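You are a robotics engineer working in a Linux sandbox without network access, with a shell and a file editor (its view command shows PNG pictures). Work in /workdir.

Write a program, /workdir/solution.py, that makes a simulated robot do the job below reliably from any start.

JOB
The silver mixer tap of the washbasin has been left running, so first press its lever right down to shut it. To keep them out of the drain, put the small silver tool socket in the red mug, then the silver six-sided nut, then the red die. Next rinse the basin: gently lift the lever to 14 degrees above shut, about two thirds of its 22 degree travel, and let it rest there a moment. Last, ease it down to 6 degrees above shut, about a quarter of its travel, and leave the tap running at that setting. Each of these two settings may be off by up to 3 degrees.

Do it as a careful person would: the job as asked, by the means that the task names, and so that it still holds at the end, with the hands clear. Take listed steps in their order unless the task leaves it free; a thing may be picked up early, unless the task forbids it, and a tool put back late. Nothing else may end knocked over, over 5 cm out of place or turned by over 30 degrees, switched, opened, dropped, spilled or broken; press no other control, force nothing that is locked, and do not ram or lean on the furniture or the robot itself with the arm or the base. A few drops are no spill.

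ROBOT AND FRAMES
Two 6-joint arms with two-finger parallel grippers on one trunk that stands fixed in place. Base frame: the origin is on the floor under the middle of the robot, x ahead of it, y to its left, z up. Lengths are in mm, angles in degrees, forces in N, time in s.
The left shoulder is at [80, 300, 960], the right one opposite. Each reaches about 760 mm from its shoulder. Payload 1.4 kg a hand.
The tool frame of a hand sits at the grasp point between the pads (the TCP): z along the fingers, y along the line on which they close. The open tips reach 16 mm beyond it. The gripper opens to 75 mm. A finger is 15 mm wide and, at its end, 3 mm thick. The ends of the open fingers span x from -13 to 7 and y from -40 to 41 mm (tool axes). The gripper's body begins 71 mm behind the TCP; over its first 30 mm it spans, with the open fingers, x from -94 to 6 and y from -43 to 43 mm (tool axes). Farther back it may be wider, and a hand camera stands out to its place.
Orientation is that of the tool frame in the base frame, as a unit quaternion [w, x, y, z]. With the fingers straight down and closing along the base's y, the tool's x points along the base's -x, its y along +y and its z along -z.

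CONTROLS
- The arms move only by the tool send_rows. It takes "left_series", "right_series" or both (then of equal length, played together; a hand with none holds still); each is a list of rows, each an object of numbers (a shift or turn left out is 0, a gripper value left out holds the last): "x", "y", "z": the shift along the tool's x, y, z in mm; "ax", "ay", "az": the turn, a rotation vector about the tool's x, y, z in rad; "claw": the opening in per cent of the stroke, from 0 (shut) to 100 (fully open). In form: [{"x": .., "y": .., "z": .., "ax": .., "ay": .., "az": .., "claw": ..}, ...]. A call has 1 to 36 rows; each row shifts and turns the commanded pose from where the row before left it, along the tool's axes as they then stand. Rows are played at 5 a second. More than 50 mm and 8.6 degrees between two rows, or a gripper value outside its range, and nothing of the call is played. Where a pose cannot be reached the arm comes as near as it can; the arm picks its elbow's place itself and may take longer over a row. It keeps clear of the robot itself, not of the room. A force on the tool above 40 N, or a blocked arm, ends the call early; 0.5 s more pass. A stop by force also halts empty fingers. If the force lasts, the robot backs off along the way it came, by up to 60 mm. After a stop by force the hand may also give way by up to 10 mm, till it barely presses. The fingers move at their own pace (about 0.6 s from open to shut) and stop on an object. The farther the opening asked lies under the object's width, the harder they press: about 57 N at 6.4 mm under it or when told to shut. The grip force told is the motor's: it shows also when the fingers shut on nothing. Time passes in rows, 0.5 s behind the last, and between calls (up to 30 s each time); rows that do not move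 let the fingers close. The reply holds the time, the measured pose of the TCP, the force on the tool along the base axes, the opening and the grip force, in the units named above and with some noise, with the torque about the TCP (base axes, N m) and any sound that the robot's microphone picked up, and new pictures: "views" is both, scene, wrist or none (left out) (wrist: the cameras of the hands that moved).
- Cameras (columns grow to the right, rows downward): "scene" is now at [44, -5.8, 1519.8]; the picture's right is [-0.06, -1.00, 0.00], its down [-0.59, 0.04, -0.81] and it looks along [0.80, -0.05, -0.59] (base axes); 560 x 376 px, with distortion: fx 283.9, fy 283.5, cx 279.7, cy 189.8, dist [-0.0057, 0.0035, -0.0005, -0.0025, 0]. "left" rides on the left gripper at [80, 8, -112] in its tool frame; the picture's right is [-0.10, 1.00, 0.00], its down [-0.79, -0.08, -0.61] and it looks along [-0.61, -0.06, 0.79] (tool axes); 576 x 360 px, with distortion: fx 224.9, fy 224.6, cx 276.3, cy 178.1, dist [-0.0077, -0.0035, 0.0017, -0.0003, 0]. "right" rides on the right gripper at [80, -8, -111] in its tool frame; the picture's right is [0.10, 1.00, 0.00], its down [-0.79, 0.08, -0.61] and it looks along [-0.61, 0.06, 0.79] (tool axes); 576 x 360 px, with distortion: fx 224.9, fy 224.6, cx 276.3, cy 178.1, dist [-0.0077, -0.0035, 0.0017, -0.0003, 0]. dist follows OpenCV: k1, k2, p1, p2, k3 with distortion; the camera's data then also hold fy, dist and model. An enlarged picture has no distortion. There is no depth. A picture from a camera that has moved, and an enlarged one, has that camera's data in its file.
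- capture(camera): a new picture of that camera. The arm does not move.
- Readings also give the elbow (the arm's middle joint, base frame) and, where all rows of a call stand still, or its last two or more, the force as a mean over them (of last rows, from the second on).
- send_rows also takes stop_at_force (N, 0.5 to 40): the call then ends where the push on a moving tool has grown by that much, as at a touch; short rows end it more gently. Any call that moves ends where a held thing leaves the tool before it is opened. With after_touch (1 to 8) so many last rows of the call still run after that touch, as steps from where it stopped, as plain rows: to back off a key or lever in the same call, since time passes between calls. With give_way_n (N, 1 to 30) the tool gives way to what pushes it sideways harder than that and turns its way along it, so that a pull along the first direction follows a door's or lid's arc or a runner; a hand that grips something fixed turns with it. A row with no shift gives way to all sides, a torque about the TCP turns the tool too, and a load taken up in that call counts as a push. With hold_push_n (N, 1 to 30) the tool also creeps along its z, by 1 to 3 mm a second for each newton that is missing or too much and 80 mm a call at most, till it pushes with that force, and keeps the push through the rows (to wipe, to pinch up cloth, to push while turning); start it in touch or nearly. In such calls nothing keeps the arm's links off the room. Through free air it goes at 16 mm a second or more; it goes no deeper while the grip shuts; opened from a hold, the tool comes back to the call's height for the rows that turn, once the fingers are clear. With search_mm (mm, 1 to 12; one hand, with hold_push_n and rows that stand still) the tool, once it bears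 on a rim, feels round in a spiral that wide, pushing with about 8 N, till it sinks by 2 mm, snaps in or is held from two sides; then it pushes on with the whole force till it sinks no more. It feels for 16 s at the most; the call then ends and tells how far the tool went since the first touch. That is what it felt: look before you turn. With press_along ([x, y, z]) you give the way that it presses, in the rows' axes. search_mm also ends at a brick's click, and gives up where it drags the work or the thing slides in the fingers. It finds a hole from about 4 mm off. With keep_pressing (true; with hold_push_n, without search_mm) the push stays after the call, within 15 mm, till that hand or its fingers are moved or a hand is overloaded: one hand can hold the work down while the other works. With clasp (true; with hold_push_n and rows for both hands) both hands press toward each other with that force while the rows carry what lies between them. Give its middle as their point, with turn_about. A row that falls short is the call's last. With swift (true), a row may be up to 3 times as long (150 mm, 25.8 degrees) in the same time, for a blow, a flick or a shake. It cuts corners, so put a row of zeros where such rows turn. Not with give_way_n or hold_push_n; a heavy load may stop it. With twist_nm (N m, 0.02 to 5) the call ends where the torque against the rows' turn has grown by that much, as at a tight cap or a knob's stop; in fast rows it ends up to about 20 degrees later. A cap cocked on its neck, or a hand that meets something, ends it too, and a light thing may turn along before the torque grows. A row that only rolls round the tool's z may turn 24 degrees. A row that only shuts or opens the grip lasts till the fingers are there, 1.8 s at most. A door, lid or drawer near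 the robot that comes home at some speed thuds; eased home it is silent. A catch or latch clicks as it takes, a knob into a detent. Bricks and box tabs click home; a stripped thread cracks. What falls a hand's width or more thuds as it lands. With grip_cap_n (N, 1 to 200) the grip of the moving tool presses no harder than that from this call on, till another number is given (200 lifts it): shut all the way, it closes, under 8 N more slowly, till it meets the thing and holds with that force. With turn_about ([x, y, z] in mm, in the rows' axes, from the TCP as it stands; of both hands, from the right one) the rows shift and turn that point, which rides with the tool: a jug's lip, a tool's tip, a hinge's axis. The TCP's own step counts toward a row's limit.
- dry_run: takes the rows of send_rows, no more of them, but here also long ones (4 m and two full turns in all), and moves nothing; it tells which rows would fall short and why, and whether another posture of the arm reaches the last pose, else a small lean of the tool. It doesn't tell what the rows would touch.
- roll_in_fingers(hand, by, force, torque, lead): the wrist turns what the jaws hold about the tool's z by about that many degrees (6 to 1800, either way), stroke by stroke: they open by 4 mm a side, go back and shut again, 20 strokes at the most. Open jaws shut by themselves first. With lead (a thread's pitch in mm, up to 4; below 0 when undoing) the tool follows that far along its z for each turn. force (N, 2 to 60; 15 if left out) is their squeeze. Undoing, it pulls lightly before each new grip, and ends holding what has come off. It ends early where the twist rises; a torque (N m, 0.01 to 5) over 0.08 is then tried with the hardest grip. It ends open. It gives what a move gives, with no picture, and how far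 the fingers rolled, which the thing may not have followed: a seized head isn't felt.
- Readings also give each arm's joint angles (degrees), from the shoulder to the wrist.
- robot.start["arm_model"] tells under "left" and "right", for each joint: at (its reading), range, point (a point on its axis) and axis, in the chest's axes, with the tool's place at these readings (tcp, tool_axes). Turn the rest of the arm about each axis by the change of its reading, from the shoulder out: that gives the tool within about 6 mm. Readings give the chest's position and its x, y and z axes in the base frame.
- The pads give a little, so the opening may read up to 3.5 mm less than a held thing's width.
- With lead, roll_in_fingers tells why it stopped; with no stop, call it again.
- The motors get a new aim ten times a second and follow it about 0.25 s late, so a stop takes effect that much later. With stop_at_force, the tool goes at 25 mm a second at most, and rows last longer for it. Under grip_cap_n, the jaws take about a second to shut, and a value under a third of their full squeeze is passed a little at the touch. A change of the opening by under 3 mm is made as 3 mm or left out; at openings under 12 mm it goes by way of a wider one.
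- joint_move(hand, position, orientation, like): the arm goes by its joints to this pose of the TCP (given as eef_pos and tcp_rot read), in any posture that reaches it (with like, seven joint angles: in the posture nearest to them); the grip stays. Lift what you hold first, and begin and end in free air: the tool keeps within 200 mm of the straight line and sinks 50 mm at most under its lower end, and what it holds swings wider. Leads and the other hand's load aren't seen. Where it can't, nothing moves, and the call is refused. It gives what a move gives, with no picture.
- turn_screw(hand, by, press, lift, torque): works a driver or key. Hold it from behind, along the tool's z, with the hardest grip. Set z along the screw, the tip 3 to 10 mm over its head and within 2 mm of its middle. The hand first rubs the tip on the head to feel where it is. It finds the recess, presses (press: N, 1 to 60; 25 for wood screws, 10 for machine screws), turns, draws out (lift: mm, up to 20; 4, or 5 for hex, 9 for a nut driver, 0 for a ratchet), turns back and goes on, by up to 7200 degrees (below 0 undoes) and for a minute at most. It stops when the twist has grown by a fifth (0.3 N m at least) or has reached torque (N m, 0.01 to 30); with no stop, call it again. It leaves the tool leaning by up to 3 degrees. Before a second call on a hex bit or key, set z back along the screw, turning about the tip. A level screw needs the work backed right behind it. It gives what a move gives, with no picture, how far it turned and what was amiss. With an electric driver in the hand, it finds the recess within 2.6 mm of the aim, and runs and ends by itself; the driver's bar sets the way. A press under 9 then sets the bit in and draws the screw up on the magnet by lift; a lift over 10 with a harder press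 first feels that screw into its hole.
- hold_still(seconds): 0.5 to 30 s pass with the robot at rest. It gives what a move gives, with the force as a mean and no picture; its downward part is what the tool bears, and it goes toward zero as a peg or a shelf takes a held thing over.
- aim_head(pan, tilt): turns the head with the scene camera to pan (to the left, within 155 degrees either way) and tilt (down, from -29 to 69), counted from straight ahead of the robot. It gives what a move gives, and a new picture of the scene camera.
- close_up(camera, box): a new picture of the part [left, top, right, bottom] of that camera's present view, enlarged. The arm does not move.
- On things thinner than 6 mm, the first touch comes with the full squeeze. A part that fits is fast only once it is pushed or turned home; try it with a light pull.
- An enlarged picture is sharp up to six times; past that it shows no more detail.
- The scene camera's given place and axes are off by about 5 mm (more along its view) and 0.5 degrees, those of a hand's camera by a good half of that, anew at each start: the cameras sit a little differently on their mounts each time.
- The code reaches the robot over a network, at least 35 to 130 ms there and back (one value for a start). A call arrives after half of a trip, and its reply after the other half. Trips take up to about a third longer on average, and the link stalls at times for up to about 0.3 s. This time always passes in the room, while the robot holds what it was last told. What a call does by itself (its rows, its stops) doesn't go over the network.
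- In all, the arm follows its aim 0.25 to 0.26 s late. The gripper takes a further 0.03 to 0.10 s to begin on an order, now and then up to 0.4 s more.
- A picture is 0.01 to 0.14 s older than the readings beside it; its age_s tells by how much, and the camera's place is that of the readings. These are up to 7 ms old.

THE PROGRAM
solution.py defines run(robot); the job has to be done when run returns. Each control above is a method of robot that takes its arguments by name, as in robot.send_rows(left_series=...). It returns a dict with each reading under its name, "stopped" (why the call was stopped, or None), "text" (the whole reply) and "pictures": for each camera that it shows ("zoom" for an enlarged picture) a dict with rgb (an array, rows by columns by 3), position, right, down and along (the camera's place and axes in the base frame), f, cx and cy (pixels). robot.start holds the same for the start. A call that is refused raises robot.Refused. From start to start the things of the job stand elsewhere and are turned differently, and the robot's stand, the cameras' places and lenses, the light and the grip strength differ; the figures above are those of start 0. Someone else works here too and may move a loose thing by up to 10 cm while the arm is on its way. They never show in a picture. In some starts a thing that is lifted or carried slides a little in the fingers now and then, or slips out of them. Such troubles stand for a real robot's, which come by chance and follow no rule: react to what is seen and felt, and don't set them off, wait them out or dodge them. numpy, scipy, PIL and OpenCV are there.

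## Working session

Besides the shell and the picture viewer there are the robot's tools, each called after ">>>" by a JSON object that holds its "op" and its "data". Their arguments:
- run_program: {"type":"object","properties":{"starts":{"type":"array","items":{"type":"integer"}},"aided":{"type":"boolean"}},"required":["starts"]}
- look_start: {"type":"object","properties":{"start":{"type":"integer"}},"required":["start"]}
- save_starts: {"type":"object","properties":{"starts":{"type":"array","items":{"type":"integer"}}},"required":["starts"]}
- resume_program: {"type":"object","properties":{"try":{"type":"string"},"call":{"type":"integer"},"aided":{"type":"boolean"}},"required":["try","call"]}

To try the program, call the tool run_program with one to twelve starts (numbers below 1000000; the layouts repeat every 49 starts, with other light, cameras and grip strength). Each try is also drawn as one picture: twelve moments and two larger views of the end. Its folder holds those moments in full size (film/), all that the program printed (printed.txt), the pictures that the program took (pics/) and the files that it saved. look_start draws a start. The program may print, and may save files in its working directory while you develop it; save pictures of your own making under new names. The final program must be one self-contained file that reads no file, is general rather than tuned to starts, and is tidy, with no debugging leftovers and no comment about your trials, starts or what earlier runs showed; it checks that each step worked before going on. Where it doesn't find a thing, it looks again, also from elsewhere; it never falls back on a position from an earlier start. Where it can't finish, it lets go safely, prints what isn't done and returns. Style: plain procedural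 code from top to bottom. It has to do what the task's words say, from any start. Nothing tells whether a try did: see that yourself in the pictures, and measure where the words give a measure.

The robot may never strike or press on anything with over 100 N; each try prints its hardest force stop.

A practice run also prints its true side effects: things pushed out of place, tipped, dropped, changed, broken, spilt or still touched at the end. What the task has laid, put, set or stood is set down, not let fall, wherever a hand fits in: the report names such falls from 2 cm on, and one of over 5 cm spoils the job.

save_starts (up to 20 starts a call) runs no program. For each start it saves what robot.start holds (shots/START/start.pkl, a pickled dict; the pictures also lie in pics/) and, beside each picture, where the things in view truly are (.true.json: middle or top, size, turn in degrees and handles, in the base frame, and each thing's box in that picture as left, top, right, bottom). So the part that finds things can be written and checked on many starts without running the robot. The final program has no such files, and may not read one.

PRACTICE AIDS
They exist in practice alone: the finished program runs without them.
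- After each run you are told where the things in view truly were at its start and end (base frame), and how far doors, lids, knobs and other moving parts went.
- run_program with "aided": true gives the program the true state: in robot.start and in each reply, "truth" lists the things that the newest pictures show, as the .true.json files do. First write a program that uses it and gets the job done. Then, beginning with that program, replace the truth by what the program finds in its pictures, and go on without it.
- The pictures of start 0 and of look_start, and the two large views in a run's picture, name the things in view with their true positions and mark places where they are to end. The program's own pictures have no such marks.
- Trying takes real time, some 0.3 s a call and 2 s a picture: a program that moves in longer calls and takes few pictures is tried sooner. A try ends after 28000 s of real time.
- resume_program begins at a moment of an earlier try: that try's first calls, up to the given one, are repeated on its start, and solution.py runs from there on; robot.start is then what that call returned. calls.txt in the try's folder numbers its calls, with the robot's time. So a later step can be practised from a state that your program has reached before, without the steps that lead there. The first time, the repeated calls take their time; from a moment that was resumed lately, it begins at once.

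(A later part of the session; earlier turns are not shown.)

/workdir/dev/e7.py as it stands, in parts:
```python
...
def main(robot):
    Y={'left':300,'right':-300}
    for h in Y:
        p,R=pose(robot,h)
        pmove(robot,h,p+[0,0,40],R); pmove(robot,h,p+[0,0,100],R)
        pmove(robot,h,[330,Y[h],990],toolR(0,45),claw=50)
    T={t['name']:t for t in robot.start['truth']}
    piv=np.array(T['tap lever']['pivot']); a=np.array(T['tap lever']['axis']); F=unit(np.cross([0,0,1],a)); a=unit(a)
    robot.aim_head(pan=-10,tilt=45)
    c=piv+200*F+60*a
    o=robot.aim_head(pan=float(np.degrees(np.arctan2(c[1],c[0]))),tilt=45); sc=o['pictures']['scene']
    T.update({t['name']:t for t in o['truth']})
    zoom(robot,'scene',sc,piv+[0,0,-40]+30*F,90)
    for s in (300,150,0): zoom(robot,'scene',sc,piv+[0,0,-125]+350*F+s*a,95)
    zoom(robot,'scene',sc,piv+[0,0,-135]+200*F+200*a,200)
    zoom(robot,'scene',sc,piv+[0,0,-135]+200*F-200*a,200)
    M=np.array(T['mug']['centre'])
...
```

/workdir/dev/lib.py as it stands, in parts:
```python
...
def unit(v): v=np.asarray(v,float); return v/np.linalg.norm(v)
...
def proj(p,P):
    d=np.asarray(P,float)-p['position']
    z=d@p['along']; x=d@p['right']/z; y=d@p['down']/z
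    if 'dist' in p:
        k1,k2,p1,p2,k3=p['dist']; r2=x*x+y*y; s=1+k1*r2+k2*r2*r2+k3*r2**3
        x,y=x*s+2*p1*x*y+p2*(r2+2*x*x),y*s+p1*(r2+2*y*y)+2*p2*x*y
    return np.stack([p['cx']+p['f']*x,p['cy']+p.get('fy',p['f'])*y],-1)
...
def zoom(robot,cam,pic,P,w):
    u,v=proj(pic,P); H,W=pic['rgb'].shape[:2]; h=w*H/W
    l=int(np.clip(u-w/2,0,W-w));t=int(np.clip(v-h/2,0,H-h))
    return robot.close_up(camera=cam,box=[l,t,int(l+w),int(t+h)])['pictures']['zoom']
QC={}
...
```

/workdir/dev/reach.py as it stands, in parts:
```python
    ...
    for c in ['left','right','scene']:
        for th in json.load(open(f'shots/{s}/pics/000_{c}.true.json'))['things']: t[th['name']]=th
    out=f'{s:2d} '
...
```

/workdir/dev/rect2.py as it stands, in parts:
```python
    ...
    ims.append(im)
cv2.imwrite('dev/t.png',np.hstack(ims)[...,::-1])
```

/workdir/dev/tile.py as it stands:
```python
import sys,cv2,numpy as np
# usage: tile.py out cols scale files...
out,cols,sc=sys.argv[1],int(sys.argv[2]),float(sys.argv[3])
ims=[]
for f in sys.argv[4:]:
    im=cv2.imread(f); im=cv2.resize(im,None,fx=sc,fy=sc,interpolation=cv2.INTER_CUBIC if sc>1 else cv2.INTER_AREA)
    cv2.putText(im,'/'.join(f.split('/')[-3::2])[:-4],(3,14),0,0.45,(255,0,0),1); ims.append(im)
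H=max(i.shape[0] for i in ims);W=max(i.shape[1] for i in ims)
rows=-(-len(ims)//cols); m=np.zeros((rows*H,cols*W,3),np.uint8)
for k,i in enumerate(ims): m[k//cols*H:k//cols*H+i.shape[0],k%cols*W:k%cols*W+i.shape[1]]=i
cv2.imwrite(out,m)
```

>>> {"op": "run_program", "data": {"starts": [0,2,3,5,10,11,12,16], "aided": true}}

```text
start 0: the program ran to its end; ended at 44 s after 41 calls; force stops 0; side effects: none; picture: runs/011_start0/film.png
truly, at the start (base frame, mm): tap lever middle [859.0, -200.0, 1001.0], turned to 20.0 degrees (shut 0.0, open 22.0); socket middle [499.0, 25.0, 863.0], turned -17.0 degrees; mug middle [540.0, 151.0, 898.0], turned 91.0 degrees; nut middle [514.0, -100.0, 854.0], turned -92.0 degrees; dice middle [507.0, 61.0, 858.0], turned 157.0 degrees
truly, at the end (base frame, mm): tap lever middle [859.0, -200.0, 1001.0], turned to 20.0 degrees (shut 0.0, open 22.0); socket middle [499.0, 25.0, 863.0], turned -17.0 degrees; mug middle [540.0, 151.0, 898.0], turned 91.0 degrees; nut middle [514.0, -100.0, 854.0], turned -92.0 degrees; dice middle [507.0, 61.0, 858.0], turned 157.0 degrees; plug middle [878.0, -300.0, 863.0], turned -89.0 degrees; soap dispenser pump middle [883.0, -500.0, 1008.0], slid to -0.0 (shut 0.0, open 13.0); toothbrush middle [876.0, 98.0, 948.0], turned -64.0 degrees; soap dispenser middle [880.0, -510.0, 918.0], turned -109.0 degrees; plastic cup middle [865.0, 120.0, 900.0], turned -89.0 degrees; toothbrush middle [856.0, 143.0, 948.0], turned 120.0 degrees
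truly, parts that move: tap lever turns from 0 (shut) to 22 (open) degrees: 20 at the start, 20 to 20 on the way, 20 at the end; soap dispenser pump slides from 0 (shut) to 13 (open) mm: -0 at the start, -0 to -0 on the way, -0 at the end

start 2: the program ran to its end; ended at 41 s after 41 calls; force stops 0; side effects: none; picture: runs/011_start2/film.png
truly, at the start (base frame, mm): tap lever middle [719.0, -479.0, 1001.0], turned to 20.0 degrees (shut 0.0, open 22.0); socket middle [482.0, -213.0, 863.0], turned -26.0 degrees; mug middle [700.0, -5.0, 898.0], turned 51.0 degrees; nut middle [593.0, -90.0, 854.0], turned -129.0 degrees; dice middle [618.0, -59.0, 858.0], turned -129.0 degrees; plug middle [670.0, -568.0, 863.0], turned -129.0 degrees; right vanity unit door middle [327.0, -417.0, 461.0], turned to 0.0 degrees (shut 0.0, open 108.0)
truly, at the end (base frame, mm): tap lever middle [719.0, -479.0, 1001.0], turned to 20.0 degrees (shut 0.0, open 22.0); socket middle [482.0, -213.0, 863.0], turned -26.0 degrees; mug middle [700.0, -5.0, 898.0], turned 51.0 degrees; nut middle [593.0, -90.0, 854.0], turned -129.0 degrees; dice middle [618.0, -59.0, 858.0], turned -129.0 degrees; plug middle [670.0, -568.0, 863.0], turned -129.0 degrees; soap dispenser pump middle [544.0, -725.0, 1008.0], slid to -0.0 (shut 0.0, open 13.0); soap dispenser middle [536.0, -730.0, 918.0], turned -149.0 degrees; toothbrush middle [923.0, -262.0, 948.0], turned -104.0 degrees; plastic cup middle [930.0, -238.0, 900.0], turned -129.0 degrees; toothbrush middle [937.0, -214.0, 948.0], turned 80.0 degrees
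truly, parts that move: tap lever turns from 0 (shut) to 22 (open) degrees: 20 at the start, 20 to 20 on the way, 20 at the end; right vanity unit door turns from 0 (shut) to 108 (open) degrees: 0 at the start, 0 to 0 on the way, 0 at the end; left vanity unit door turns from 0 (shut) to 108 (open) degrees: 0 at the start, 0 to 0 on the way, 0 at the end; soap dispenser pump slides from 0 (shut) to 13 (open) mm: -0 at the start, -0 to -0 on the way, -0 at the end

start 3: the program ran to its end; ended at 41 s after 41 calls; force stops 0; side effects: none; picture: runs/011_start3/film.png
truly, at the start (base frame, mm): tap lever middle [611.0, -566.0, 1001.0], turned to 20.0 degrees (shut 0.0, open 22.0); socket middle [408.0, -269.0, 863.0], turned -132.0 degrees; mug middle [615.0, -90.0, 898.0], turned 48.0 degrees; dice middle [537.0, -134.0, 858.0], turned -91.0 degrees; plug middle [557.0, -651.0, 863.0], turned -132.0 degrees
truly, at the end (base frame, mm): tap lever middle [611.0, -566.0, 1001.0], turned to 20.0 degrees (shut 0.0, open 22.0); socket middle [408.0, -269.0, 863.0], turned -132.0 degrees; mug middle [615.0, -90.0, 898.0], turned 48.0 degrees; nut middle [504.0, -171.0, 854.0], turned -132.0 degrees; dice middle [537.0, -134.0, 858.0], turned -91.0 degrees; plug middle [557.0, -651.0, 863.0], turned -132.0 degrees; soap dispenser pump middle [424.0, -802.0, 1008.0], slid to -0.0 (shut 0.0, open 13.0); toothbrush middle [826.0, -359.0, 948.0], turned -107.0 degrees; soap dispenser middle [415.0, -806.0, 918.0], turned -152.0 degrees; plastic cup middle [833.0, -335.0, 900.0], turned -132.0 degrees; toothbrush middle [841.0, -312.0, 948.0], turned 77.0 degrees
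truly, parts that move: tap lever turns from 0 (shut) to 22 (open) degrees: 20 at the start, 20 to 20 on the way, 20 at the end; soap dispenser pump slides from 0 (shut) to 13 (open) mm: -0 at the start, -0 to -0 on the way, -0 at the end

start 5: the program ran to its end; ended at 38 s after 41 calls; force stops 0; side effects: none; picture: runs/011_start5/film.png
truly, at the start (base frame, mm): tap lever middle [813.0, -132.0, 1001.0], turned to 20.0 degrees (shut 0.0, open 22.0); socket middle [461.0, 28.0, 863.0], turned 71.0 degrees; mug middle [505.0, 230.0, 898.0], turned 89.0 degrees; nut middle [474.0, 111.0, 854.0], turned 165.0 degrees; dice middle [478.0, 145.0, 858.0], turned 30.0 degrees; guest towel middle [461.0, -593.0, 1114.0], its own corners [[389.0, -602.0, 987.0], [548.0, -610.0, 993.0], [528.0, -582.0, 991.0], [370.0, -581.0, 1000.0]], 7% lying open; right vanity unit door middle [465.0, -325.0, 461.0], turned to 0.0 degrees (shut 0.0, open 108.0); plug middle [828.0, -232.0, 863.0], turned -91.0 degrees; soap dispenser middle [823.0, -442.0, 918.0], turned -111.0 degrees
truly, at the end (base frame, mm): tap lever middle [813.0, -132.0, 1001.0], turned to 20.0 degrees (shut 0.0, open 22.0); socket middle [461.0, 28.0, 863.0], turned 71.0 degrees; mug middle [505.0, 230.0, 898.0], turned 89.0 degrees; nut middle [474.0, 111.0, 854.0], turned 165.0 degrees; dice middle [478.0, 145.0, 858.0], turned 30.0 degrees; plug middle [828.0, -232.0, 863.0], turned -91.0 degrees; soap dispenser pump middle [827.0, -433.0, 1008.0], slid to -0.0 (shut 0.0, open 13.0); toothbrush middle [839.0, 165.0, 948.0], turned -66.0 degrees; soap dispenser middle [823.0, -442.0, 918.0], turned -111.0 degrees; plastic cup middle [829.0, 188.0, 900.0], turned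 -91.0 degrees; toothbrush middle [820.0, 211.0, 948.0], turned 118.0 degrees
truly, parts that move: tap lever turns from 0 (shut) to 22 (open) degrees: 20 at the start, 20 to 20 on the way, 20 at the end; right vanity unit door turns from 0 (shut) to 108 (open) degrees: 0 at the start, 0 to 0 on the way, 0 at the end; soap dispenser pump slides from 0 (shut) to 13 (open) mm: -0 at the start, -0 to -0 on the way, -0 at the end

start 10: the program ran to its end; ended at 39 s after 41 calls; force stops 0; side effects: none; picture: runs/011_start10/film.png
truly, at the start (base frame, mm): tap lever middle [865.0, -157.0, 1001.0], turned to 20.0 degrees (shut 0.0, open 22.0); socket middle [515.0, 39.0, 863.0], turned 35.0 degrees; mug middle [541.0, 190.0, 898.0], turned 92.0 degrees; nut middle [501.0, -35.0, 854.0], turned -100.0 degrees; dice middle [520.0, 110.0, 858.0], turned -179.0 degrees; right vanity unit door middle [527.0, -366.0, 461.0], turned to 0.0 degrees (shut 0.0, open 108.0)
truly, at the end (base frame, mm): tap lever middle [865.0, -157.0, 1001.0], turned to 20.0 degrees (shut 0.0, open 22.0); socket middle [515.0, 39.0, 863.0], turned 35.0 degrees; mug middle [543.0, 193.0, 898.0], turned 93.0 degrees; nut middle [501.0, -35.0, 854.0], turned -100.0 degrees; dice middle [520.0, 110.0, 858.0], turned -179.0 degrees; plug middle [886.0, -257.0, 863.0], turned -88.0 degrees; soap dispenser pump middle [893.0, -457.0, 1008.0], slid to -0.0 (shut 0.0, open 13.0); soap dispenser middle [890.0, -467.0, 918.0], turned -108.0 degrees; toothbrush middle [878.0, 141.0, 948.0], turned -64.0 degrees; plastic cup middle [867.0, 163.0, 900.0], turned -88.0 degrees; toothbrush middle [857.0, 186.0, 948.0], turned 120.0 degrees
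truly, parts that move: tap lever turns from 0 (shut) to 22 (open) degrees: 20 at the start, 20 to 20 on the way, 20 at the end; right vanity unit door turns from 0 (shut) to 108 (open) degrees: 0 at the start, 0 to 0 on the way, 0 at the end; left vanity unit door turns from 0 (shut) to 108 (open) degrees: 0 at the start, 0 to 0 on the way, 0 at the end; soap dispenser pump slides from 0 (shut) to 13 (open) mm: -0 at the start, -0 to -0 on the way, -0 at the end

start 11: the program ran to its end; ended at 42 s after 41 calls; force stops 0; side effects: none; picture: runs/011_start11/film.png
truly, at the start (base frame, mm): tap lever middle [854.0, -246.0, 1001.0], turned to 20.0 degrees (shut 0.0, open 22.0); socket middle [513.0, -179.0, 863.0], turned -55.0 degrees; mug middle [563.0, 129.0, 898.0], turned 87.0 degrees; nut middle [511.0, 3.0, 854.0], turned 81.0 degrees; dice middle [509.0, -41.0, 858.0], turned -58.0 degrees
truly, at the end (base frame, mm): tap lever middle [854.0, -246.0, 1001.0], turned to 20.0 degrees (shut 0.0, open 22.0); socket middle [513.0, -179.0, 863.0], turned -55.0 degrees; mug middle [563.0, 129.0, 898.0], turned 87.0 degrees; nut middle [511.0, 3.0, 854.0], turned 81.0 degrees; dice middle [509.0, -41.0, 858.0], turned -58.0 degrees; plug middle [865.0, -347.0, 863.0], turned -93.0 degrees; soap dispenser pump middle [854.0, -548.0, 1008.0], slid to -0.0 (shut 0.0, open 13.0); toothbrush middle [894.0, 49.0, 948.0], turned -69.0 degrees; soap dispenser middle [850.0, -557.0, 918.0], turned -113.0 degrees; plastic cup middle [885.0, 72.0, 900.0], turned -93.0 degrees; toothbrush middle [877.0, 96.0, 948.0], turned 115.0 degrees
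truly, parts that move: tap lever turns from 0 (shut) to 22 (open) degrees: 20 at the start, 20 to 20 on the way, 20 at the end; left vanity unit door turns from 0 (shut) to 108 (open) degrees: 0 at the start, 0 to 0 on the way, 0 at the end; soap dispenser pump slides from 0 (shut) to 13 (open) mm: -0 at the start, -0 to -0 on the way, -0 at the end

start 12: the program ran to its end; ended at 40 s after 41 calls; force stops 0; side effects: none; picture: runs/011_start12/film.png
truly, at the start (base frame, mm): tap lever middle [829.0, -236.0, 1001.0], turned to 20.0 degrees (shut 0.0, open 22.0); socket middle [498.0, -67.0, 863.0], turned -32.0 degrees; mug middle [551.0, 149.0, 898.0], turned 85.0 degrees; nut middle [495.0, -20.0, 854.0], turned -138.0 degrees; dice middle [502.0, 30.0, 858.0], turned -70.0 degrees; guest towel middle [443.0, -667.0, 1114.0], its own corners [[370.0, -671.0, 987.0], [528.0, -691.0, 993.0], [511.0, -662.0, 991.0], [353.0, -648.0, 1000.0]], 7% lying open; right vanity unit door middle [468.0, -401.0, 461.0], turned to 0.0 degrees (shut 0.0, open 108.0); plug middle [837.0, -337.0, 863.0], turned -95.0 degrees
truly, at the end (base frame, mm): tap lever middle [829.0, -236.0, 1001.0], turned to 20.0 degrees (shut 0.0, open 22.0); socket middle [498.0, -67.0, 863.0], turned -32.0 degrees; mug middle [551.0, 149.0, 898.0], turned 85.0 degrees; nut middle [495.0, -20.0, 854.0], turned -138.0 degrees; dice middle [502.0, 30.0, 858.0], turned -70.0 degrees; plug middle [837.0, -337.0, 863.0], turned -95.0 degrees; soap dispenser pump middle [820.0, -537.0, 1008.0], slid to -0.0 (shut 0.0, open 13.0); toothbrush middle [879.0, 58.0, 948.0], turned -71.0 degrees; soap dispenser middle [815.0, -546.0, 918.0], turned -115.0 degrees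; plastic cup middle [871.0, 82.0, 900.0], turned -95.0 degrees; toothbrush middle [864.0, 105.0, 948.0], turned 113.0 degrees
truly, parts that move: tap lever turns from 0 (shut) to 22 (open) degrees: 20 at the start, 20 to 20 on the way, 20 at the end; right vanity unit door turns from 0 (shut) to 108 (open) degrees: 0 at the start, 0 to 0 on the way, 0 at the end; left vanity unit door turns from 0 (shut) to 108 (open) degrees: 0 at the start, 0 to 0 on the way, 0 at the end; soap dispenser pump slides from 0 (shut) to 13 (open) mm: -0 at the start, -0 to -0 on the way, -0 at the end

start 16: the program ran to its end; ended at 38 s after 41 calls; force stops 0; side effects: none; picture: runs/011_start16/film.png
truly, at the start (base frame, mm): tap lever middle [609.0, -595.0, 1001.0], turned to 20.0 degrees (shut 0.0, open 22.0); socket middle [445.0, -245.0, 863.0], turned -102.0 degrees; mug middle [594.0, -121.0, 898.0], turned 51.0 degrees; nut middle [479.0, -199.0, 854.0], turned 151.0 degrees; dice middle [512.0, -174.0, 858.0], turned -129.0 degrees; plastic cup middle [822.0, -356.0, 900.0], turned -129.0 degrees; toothbrush middle [815.0, -380.0, 948.0], turned -105.0 degrees; toothbrush middle [829.0, -332.0, 948.0], turned 79.0 degrees; left vanity unit door middle [465.0, -225.0, 461.0], turned to 0.0 degrees (shut 0.0, open 108.0)
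truly, at the end (base frame, mm): tap lever middle [609.0, -595.0, 1001.0], turned to 20.0 degrees (shut 0.0, open 22.0); socket middle [445.0, -245.0, 863.0], turned -102.0 degrees; mug middle [594.0, -121.0, 898.0], turned 51.0 degrees; nut middle [479.0, -199.0, 854.0], turned 151.0 degrees; dice middle [512.0, -174.0, 858.0], turned -129.0 degrees; plug middle [559.0, -684.0, 863.0], turned -129.0 degrees; soap dispenser pump middle [432.0, -839.0, 1008.0], slid to -0.0 (shut 0.0, open 13.0); toothbrush middle [815.0, -380.0, 948.0], turned -105.0 degrees; soap dispenser middle [424.0, -844.0, 918.0], turned -149.0 degrees; plastic cup middle [822.0, -356.0, 900.0], turned -129.0 degrees; toothbrush middle [829.0, -332.0, 948.0], turned 79.0 degrees
truly, parts that move: tap lever turns from 0 (shut) to 22 (open) degrees: 20 at the start, 20 to 20 on the way, 20 at the end; left vanity unit door turns from 0 (shut) to 108 (open) degrees: 0 at the start, 0 to 0 on the way, 0 at the end; soap dispenser pump slides from 0 (shut) to 13 (open) mm: -0 at the start, -0 to -0 on the way, -0 at the end
```

```bash
cd /workdir
cat > dev/rect3.py <<'E'
import sys; sys.path.insert(0,'dev')
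from lib import *
ims=[];S=1.6
for s in (0,16):
    L=pickle.load(open(f'runs/011_start{s}/log.pkl','rb'))
    Z=[o['pictures']['zoom'] for n,k,o in L if n=='close_up']
    sc=[o['pictures']['scene'] for n,k,o in L if n=='aim_head'][-1]
    T={t['name']:t for t in L[0][2]['truth']}
    piv=np.array(T['tap lever']['pivot']); a=unit(T['tap lever']['axis']); F=unit(np.cross([0,0,1],a))
    ff=np.arange(-90,450,1/S); aa=np.arange(470,-470,-1/S)
    A,Ff=np.meshgrid(aa,ff)
    P=piv+A[...,None]*a+Ff[...,None]*F+[0,0,-135]
    im=0
    for z in [sc,Z[4],Z[5],Z[1],Z[2],Z[3]]:
        uv=proj(z,P).astype(np.float32)
        i=cv2.remap(z['rgb'],uv[...,0],uv[...,1],cv2.INTER_CUBIC); m=cv2.remap(np.ones(z['rgb'].shape[:2],np.uint8),uv[...,0]+1,uv[...,1]+1,cv2.INTER_NEAREST)[...,None]>0
        im=np.where(m,i,im).astype(np.uint8)
    for v in range(-450,500,50):
        x=int((aa[0]-v)*S); y=int((v-ff[0])*S)
        for w in range(-450,500,50):
            cv2.drawMarker(im,(x,int((w-ff[0])*S)),(0,0,255),0,7)
        cv2.putText(im,str(v),(x+2,12),0,0.4,(255,255,0),1);cv2.putText(im,str(v),(2,y-2),0,0.4,(255,255,0),1)
    for n in ('socket','nut','dice','mug'):
        d=np.array(T[n]['centre'])-piv; cv2.drawMarker(im,(int((aa[0]-d@a)*S),int((d@F-ff[0])*S)),(0,255,0),0,9)
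    ims.append(im)
cv2.imwrite('dev/t.png',np.vstack(ims)[...,::-1])
import json
for s in range(30):
    t={}
    for c in ['left','right','scene']:
        for th in json.load(open(f'shots/{s}/pics/000_{c}.true.json'))['things']: t[th['name']]=th
    piv=np.array(t['tap lever']['pivot']); a=unit(t['tap lever']['axis']); F=unit(np.cross([0,0,1],a))
    print([(int((np.array(t[n]['centre'])-piv)@F),int((np.array(t[n]['centre'])-piv)@a)) for n in ('socket','nut','dice','mug') if n in t],end=' ')
E
python3 dev/rect3.py
```

```text
[(369, 232), (356, 107), (360, 268), (325, 357)] [(360, 161), (372, 86), (362, 224), (326, 358)] [(365, 60), (354, 226), (354, 266), (324, 359)] [(362, 89), (354, 275), (324, 360)] [(359, 111), (356, 223), (347, 272), (325, 357)] [(366, 156), (354, 239), (350, 273), (324, 358)] [(370, 209), (366, 260), (360, 141), (325, 358)] [(365, 98), (369, 216), (350, 268), (325, 357)] [(367, 154), (355, 223), (363, 275), (325, 357)] [(364, 158), (370, 227), (360, 271), (323, 359)] [(355, 210), (372, 137), (348, 281), (323, 360)] [(358, 46), (371, 228), (370, 184), (326, 357)] [(358, 138), (366, 184), (363, 235), (325, 358)] [(356, 149), (368, 233), (354, 276), (322, 360)] [(363, 95), (365, 199), (351, 275), (326, 357)] [(371, 65), (364, 150), (350, 278), (324, 360)] [(361, 169), (364, 226), (354, 266), (323, 359)] [(372, 165), (371, 220), (348, 271), (327, 357)] [(371, 145), (369, 222), (354, 265), (324, 358)] [(363, 164), (355, 225), (345, 280), (324, 359)] [(369, 124), (355, 225), (363, 274), (325, 358)] [(365, 147), (366, 232), (364, 199), (323, 360)] [(363, 183), (366, 136), (371, 219), (325, 358)] [(371, 129), (370, 165), (354, 265), (324, 359)] [(361, 220), (356, 148), (355, 265), (325, 359)] [(363, 192), (356, 223), (367, 254), (327, 356)] [(371, 96),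 (360, 189), (364, 275), (326, 357)] [(359, 153), (354, 195), (354, 265), (323, 359)] [(367, 150), (356, 223), (356, 263), (327, 358)] [(355, 189), (355, 225), (364, 258), (325, 358)] 
```

View /workdir/dev/t.png

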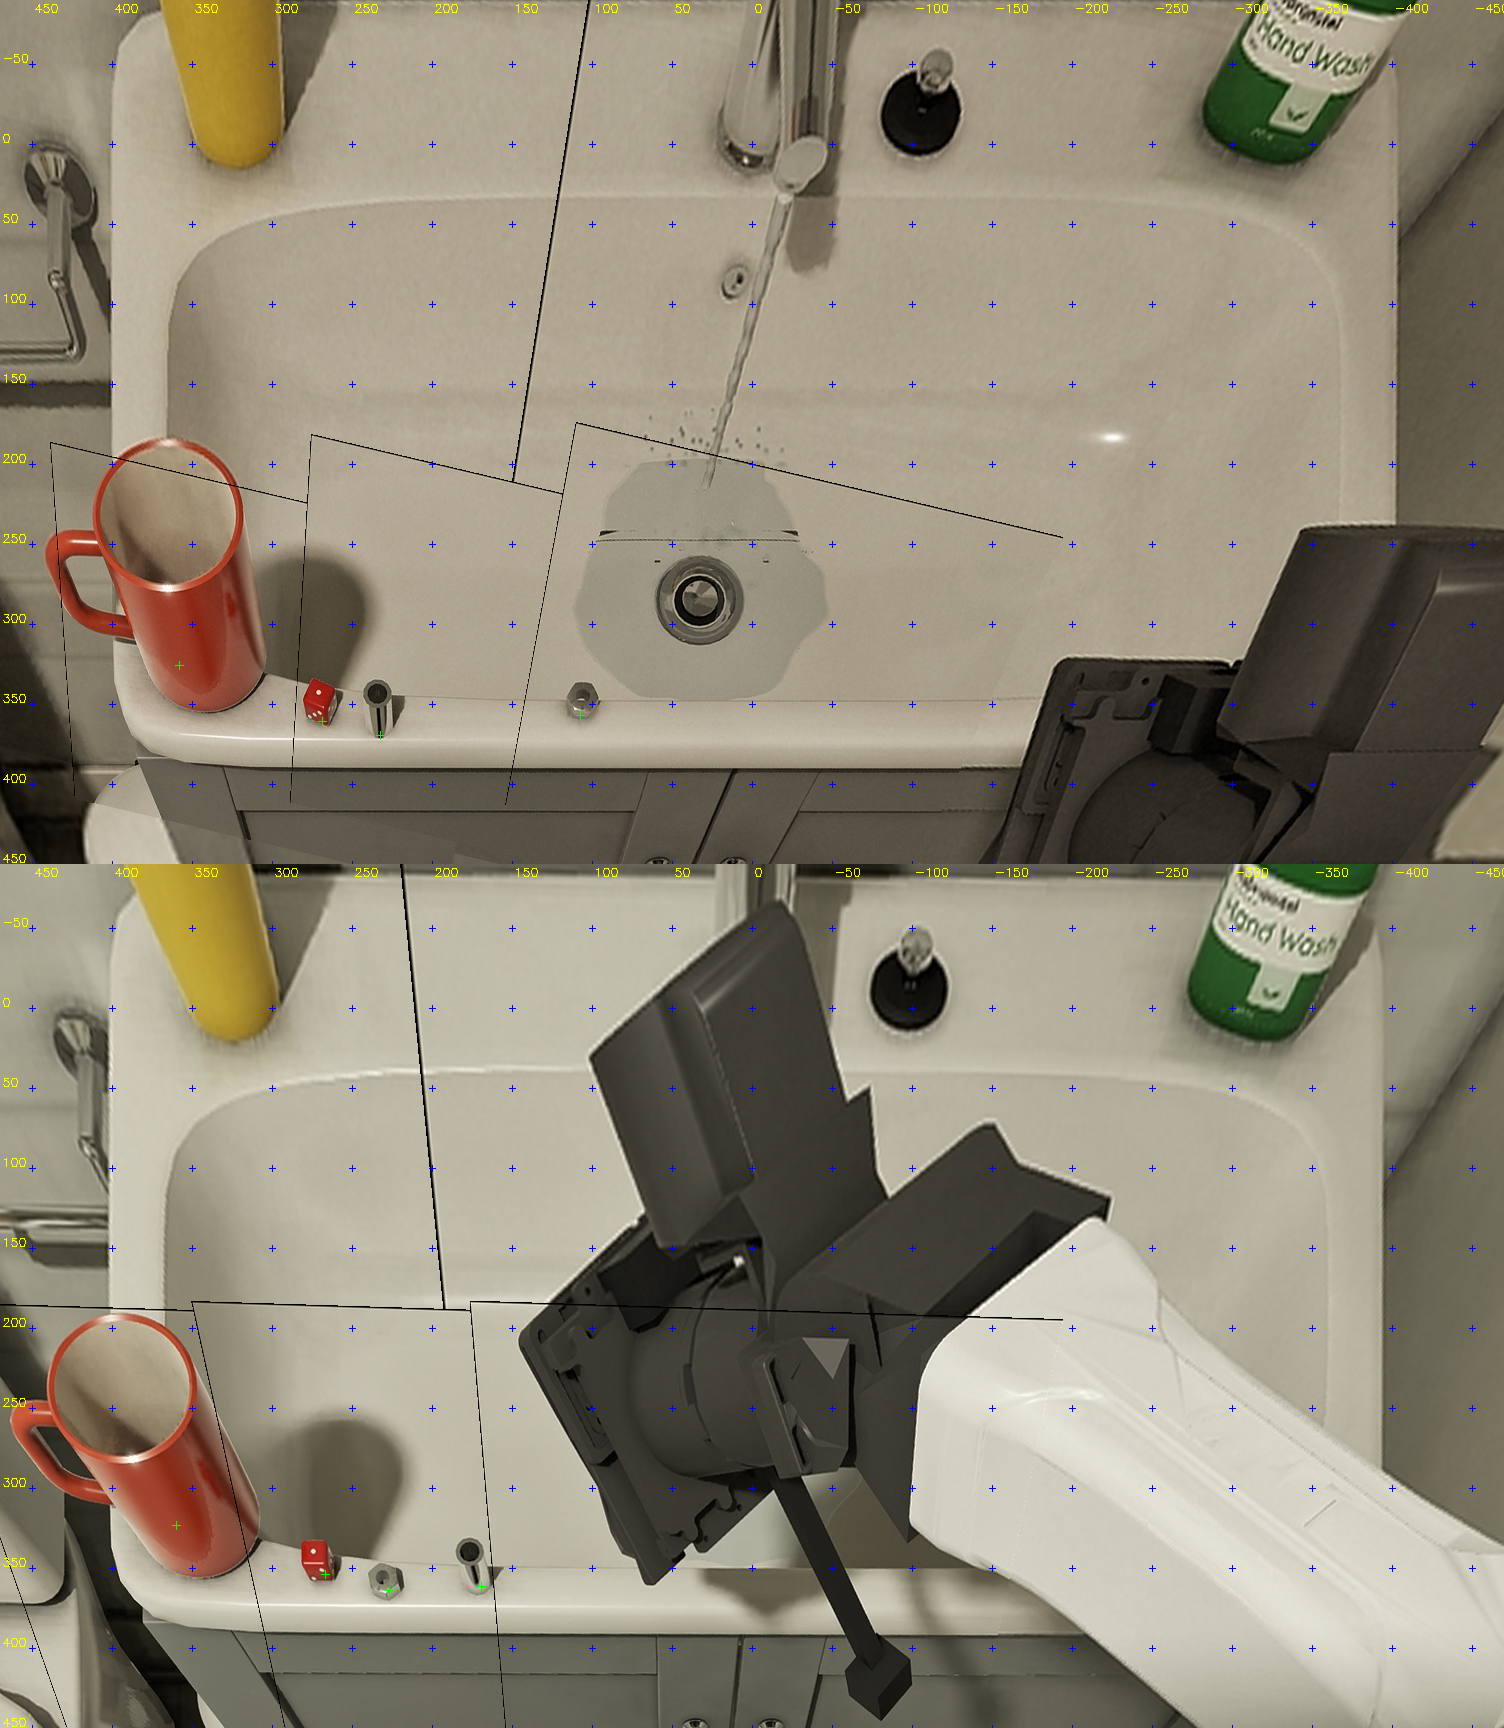

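```bash
cd /workdir; ls runs/011_start2/pics/*.png | xargs -n1 basename | tr '\n' ' '; f() { ls runs/011_start$1/pics/*_$2.png | sed -n "$3"; }; python3 dev/tile.py dev/t.png 4 0.75 $(f 10 left '2p;4p;7p;9p') $(f 2 right '2p;4p;7p;9p') $(f 11 left '2p;5p;7p;8p')  $(f 16 right '3p;4p;7p;9p')
```

```text
000_left.png 000_right.png 000_scene.png 008_scene.png 009_scene.png 010_zoom.png 011_zoom.png 012_zoom.png 013_zoom.png 014_zoom.png 015_zoom.png 017_right.png 018_zoom.png 019_right.png 020_zoom.png 024_right.png 025_zoom.png 026_right.png 028_zoom.png 031_right.png 032_zoom.png 033_right.png 035_zoom.png 037_right.png 038_zoom.png 039_right.png 040_zoom.png 043_right.png 044_zoom.png 045_right.png 047_zoom.png 
```

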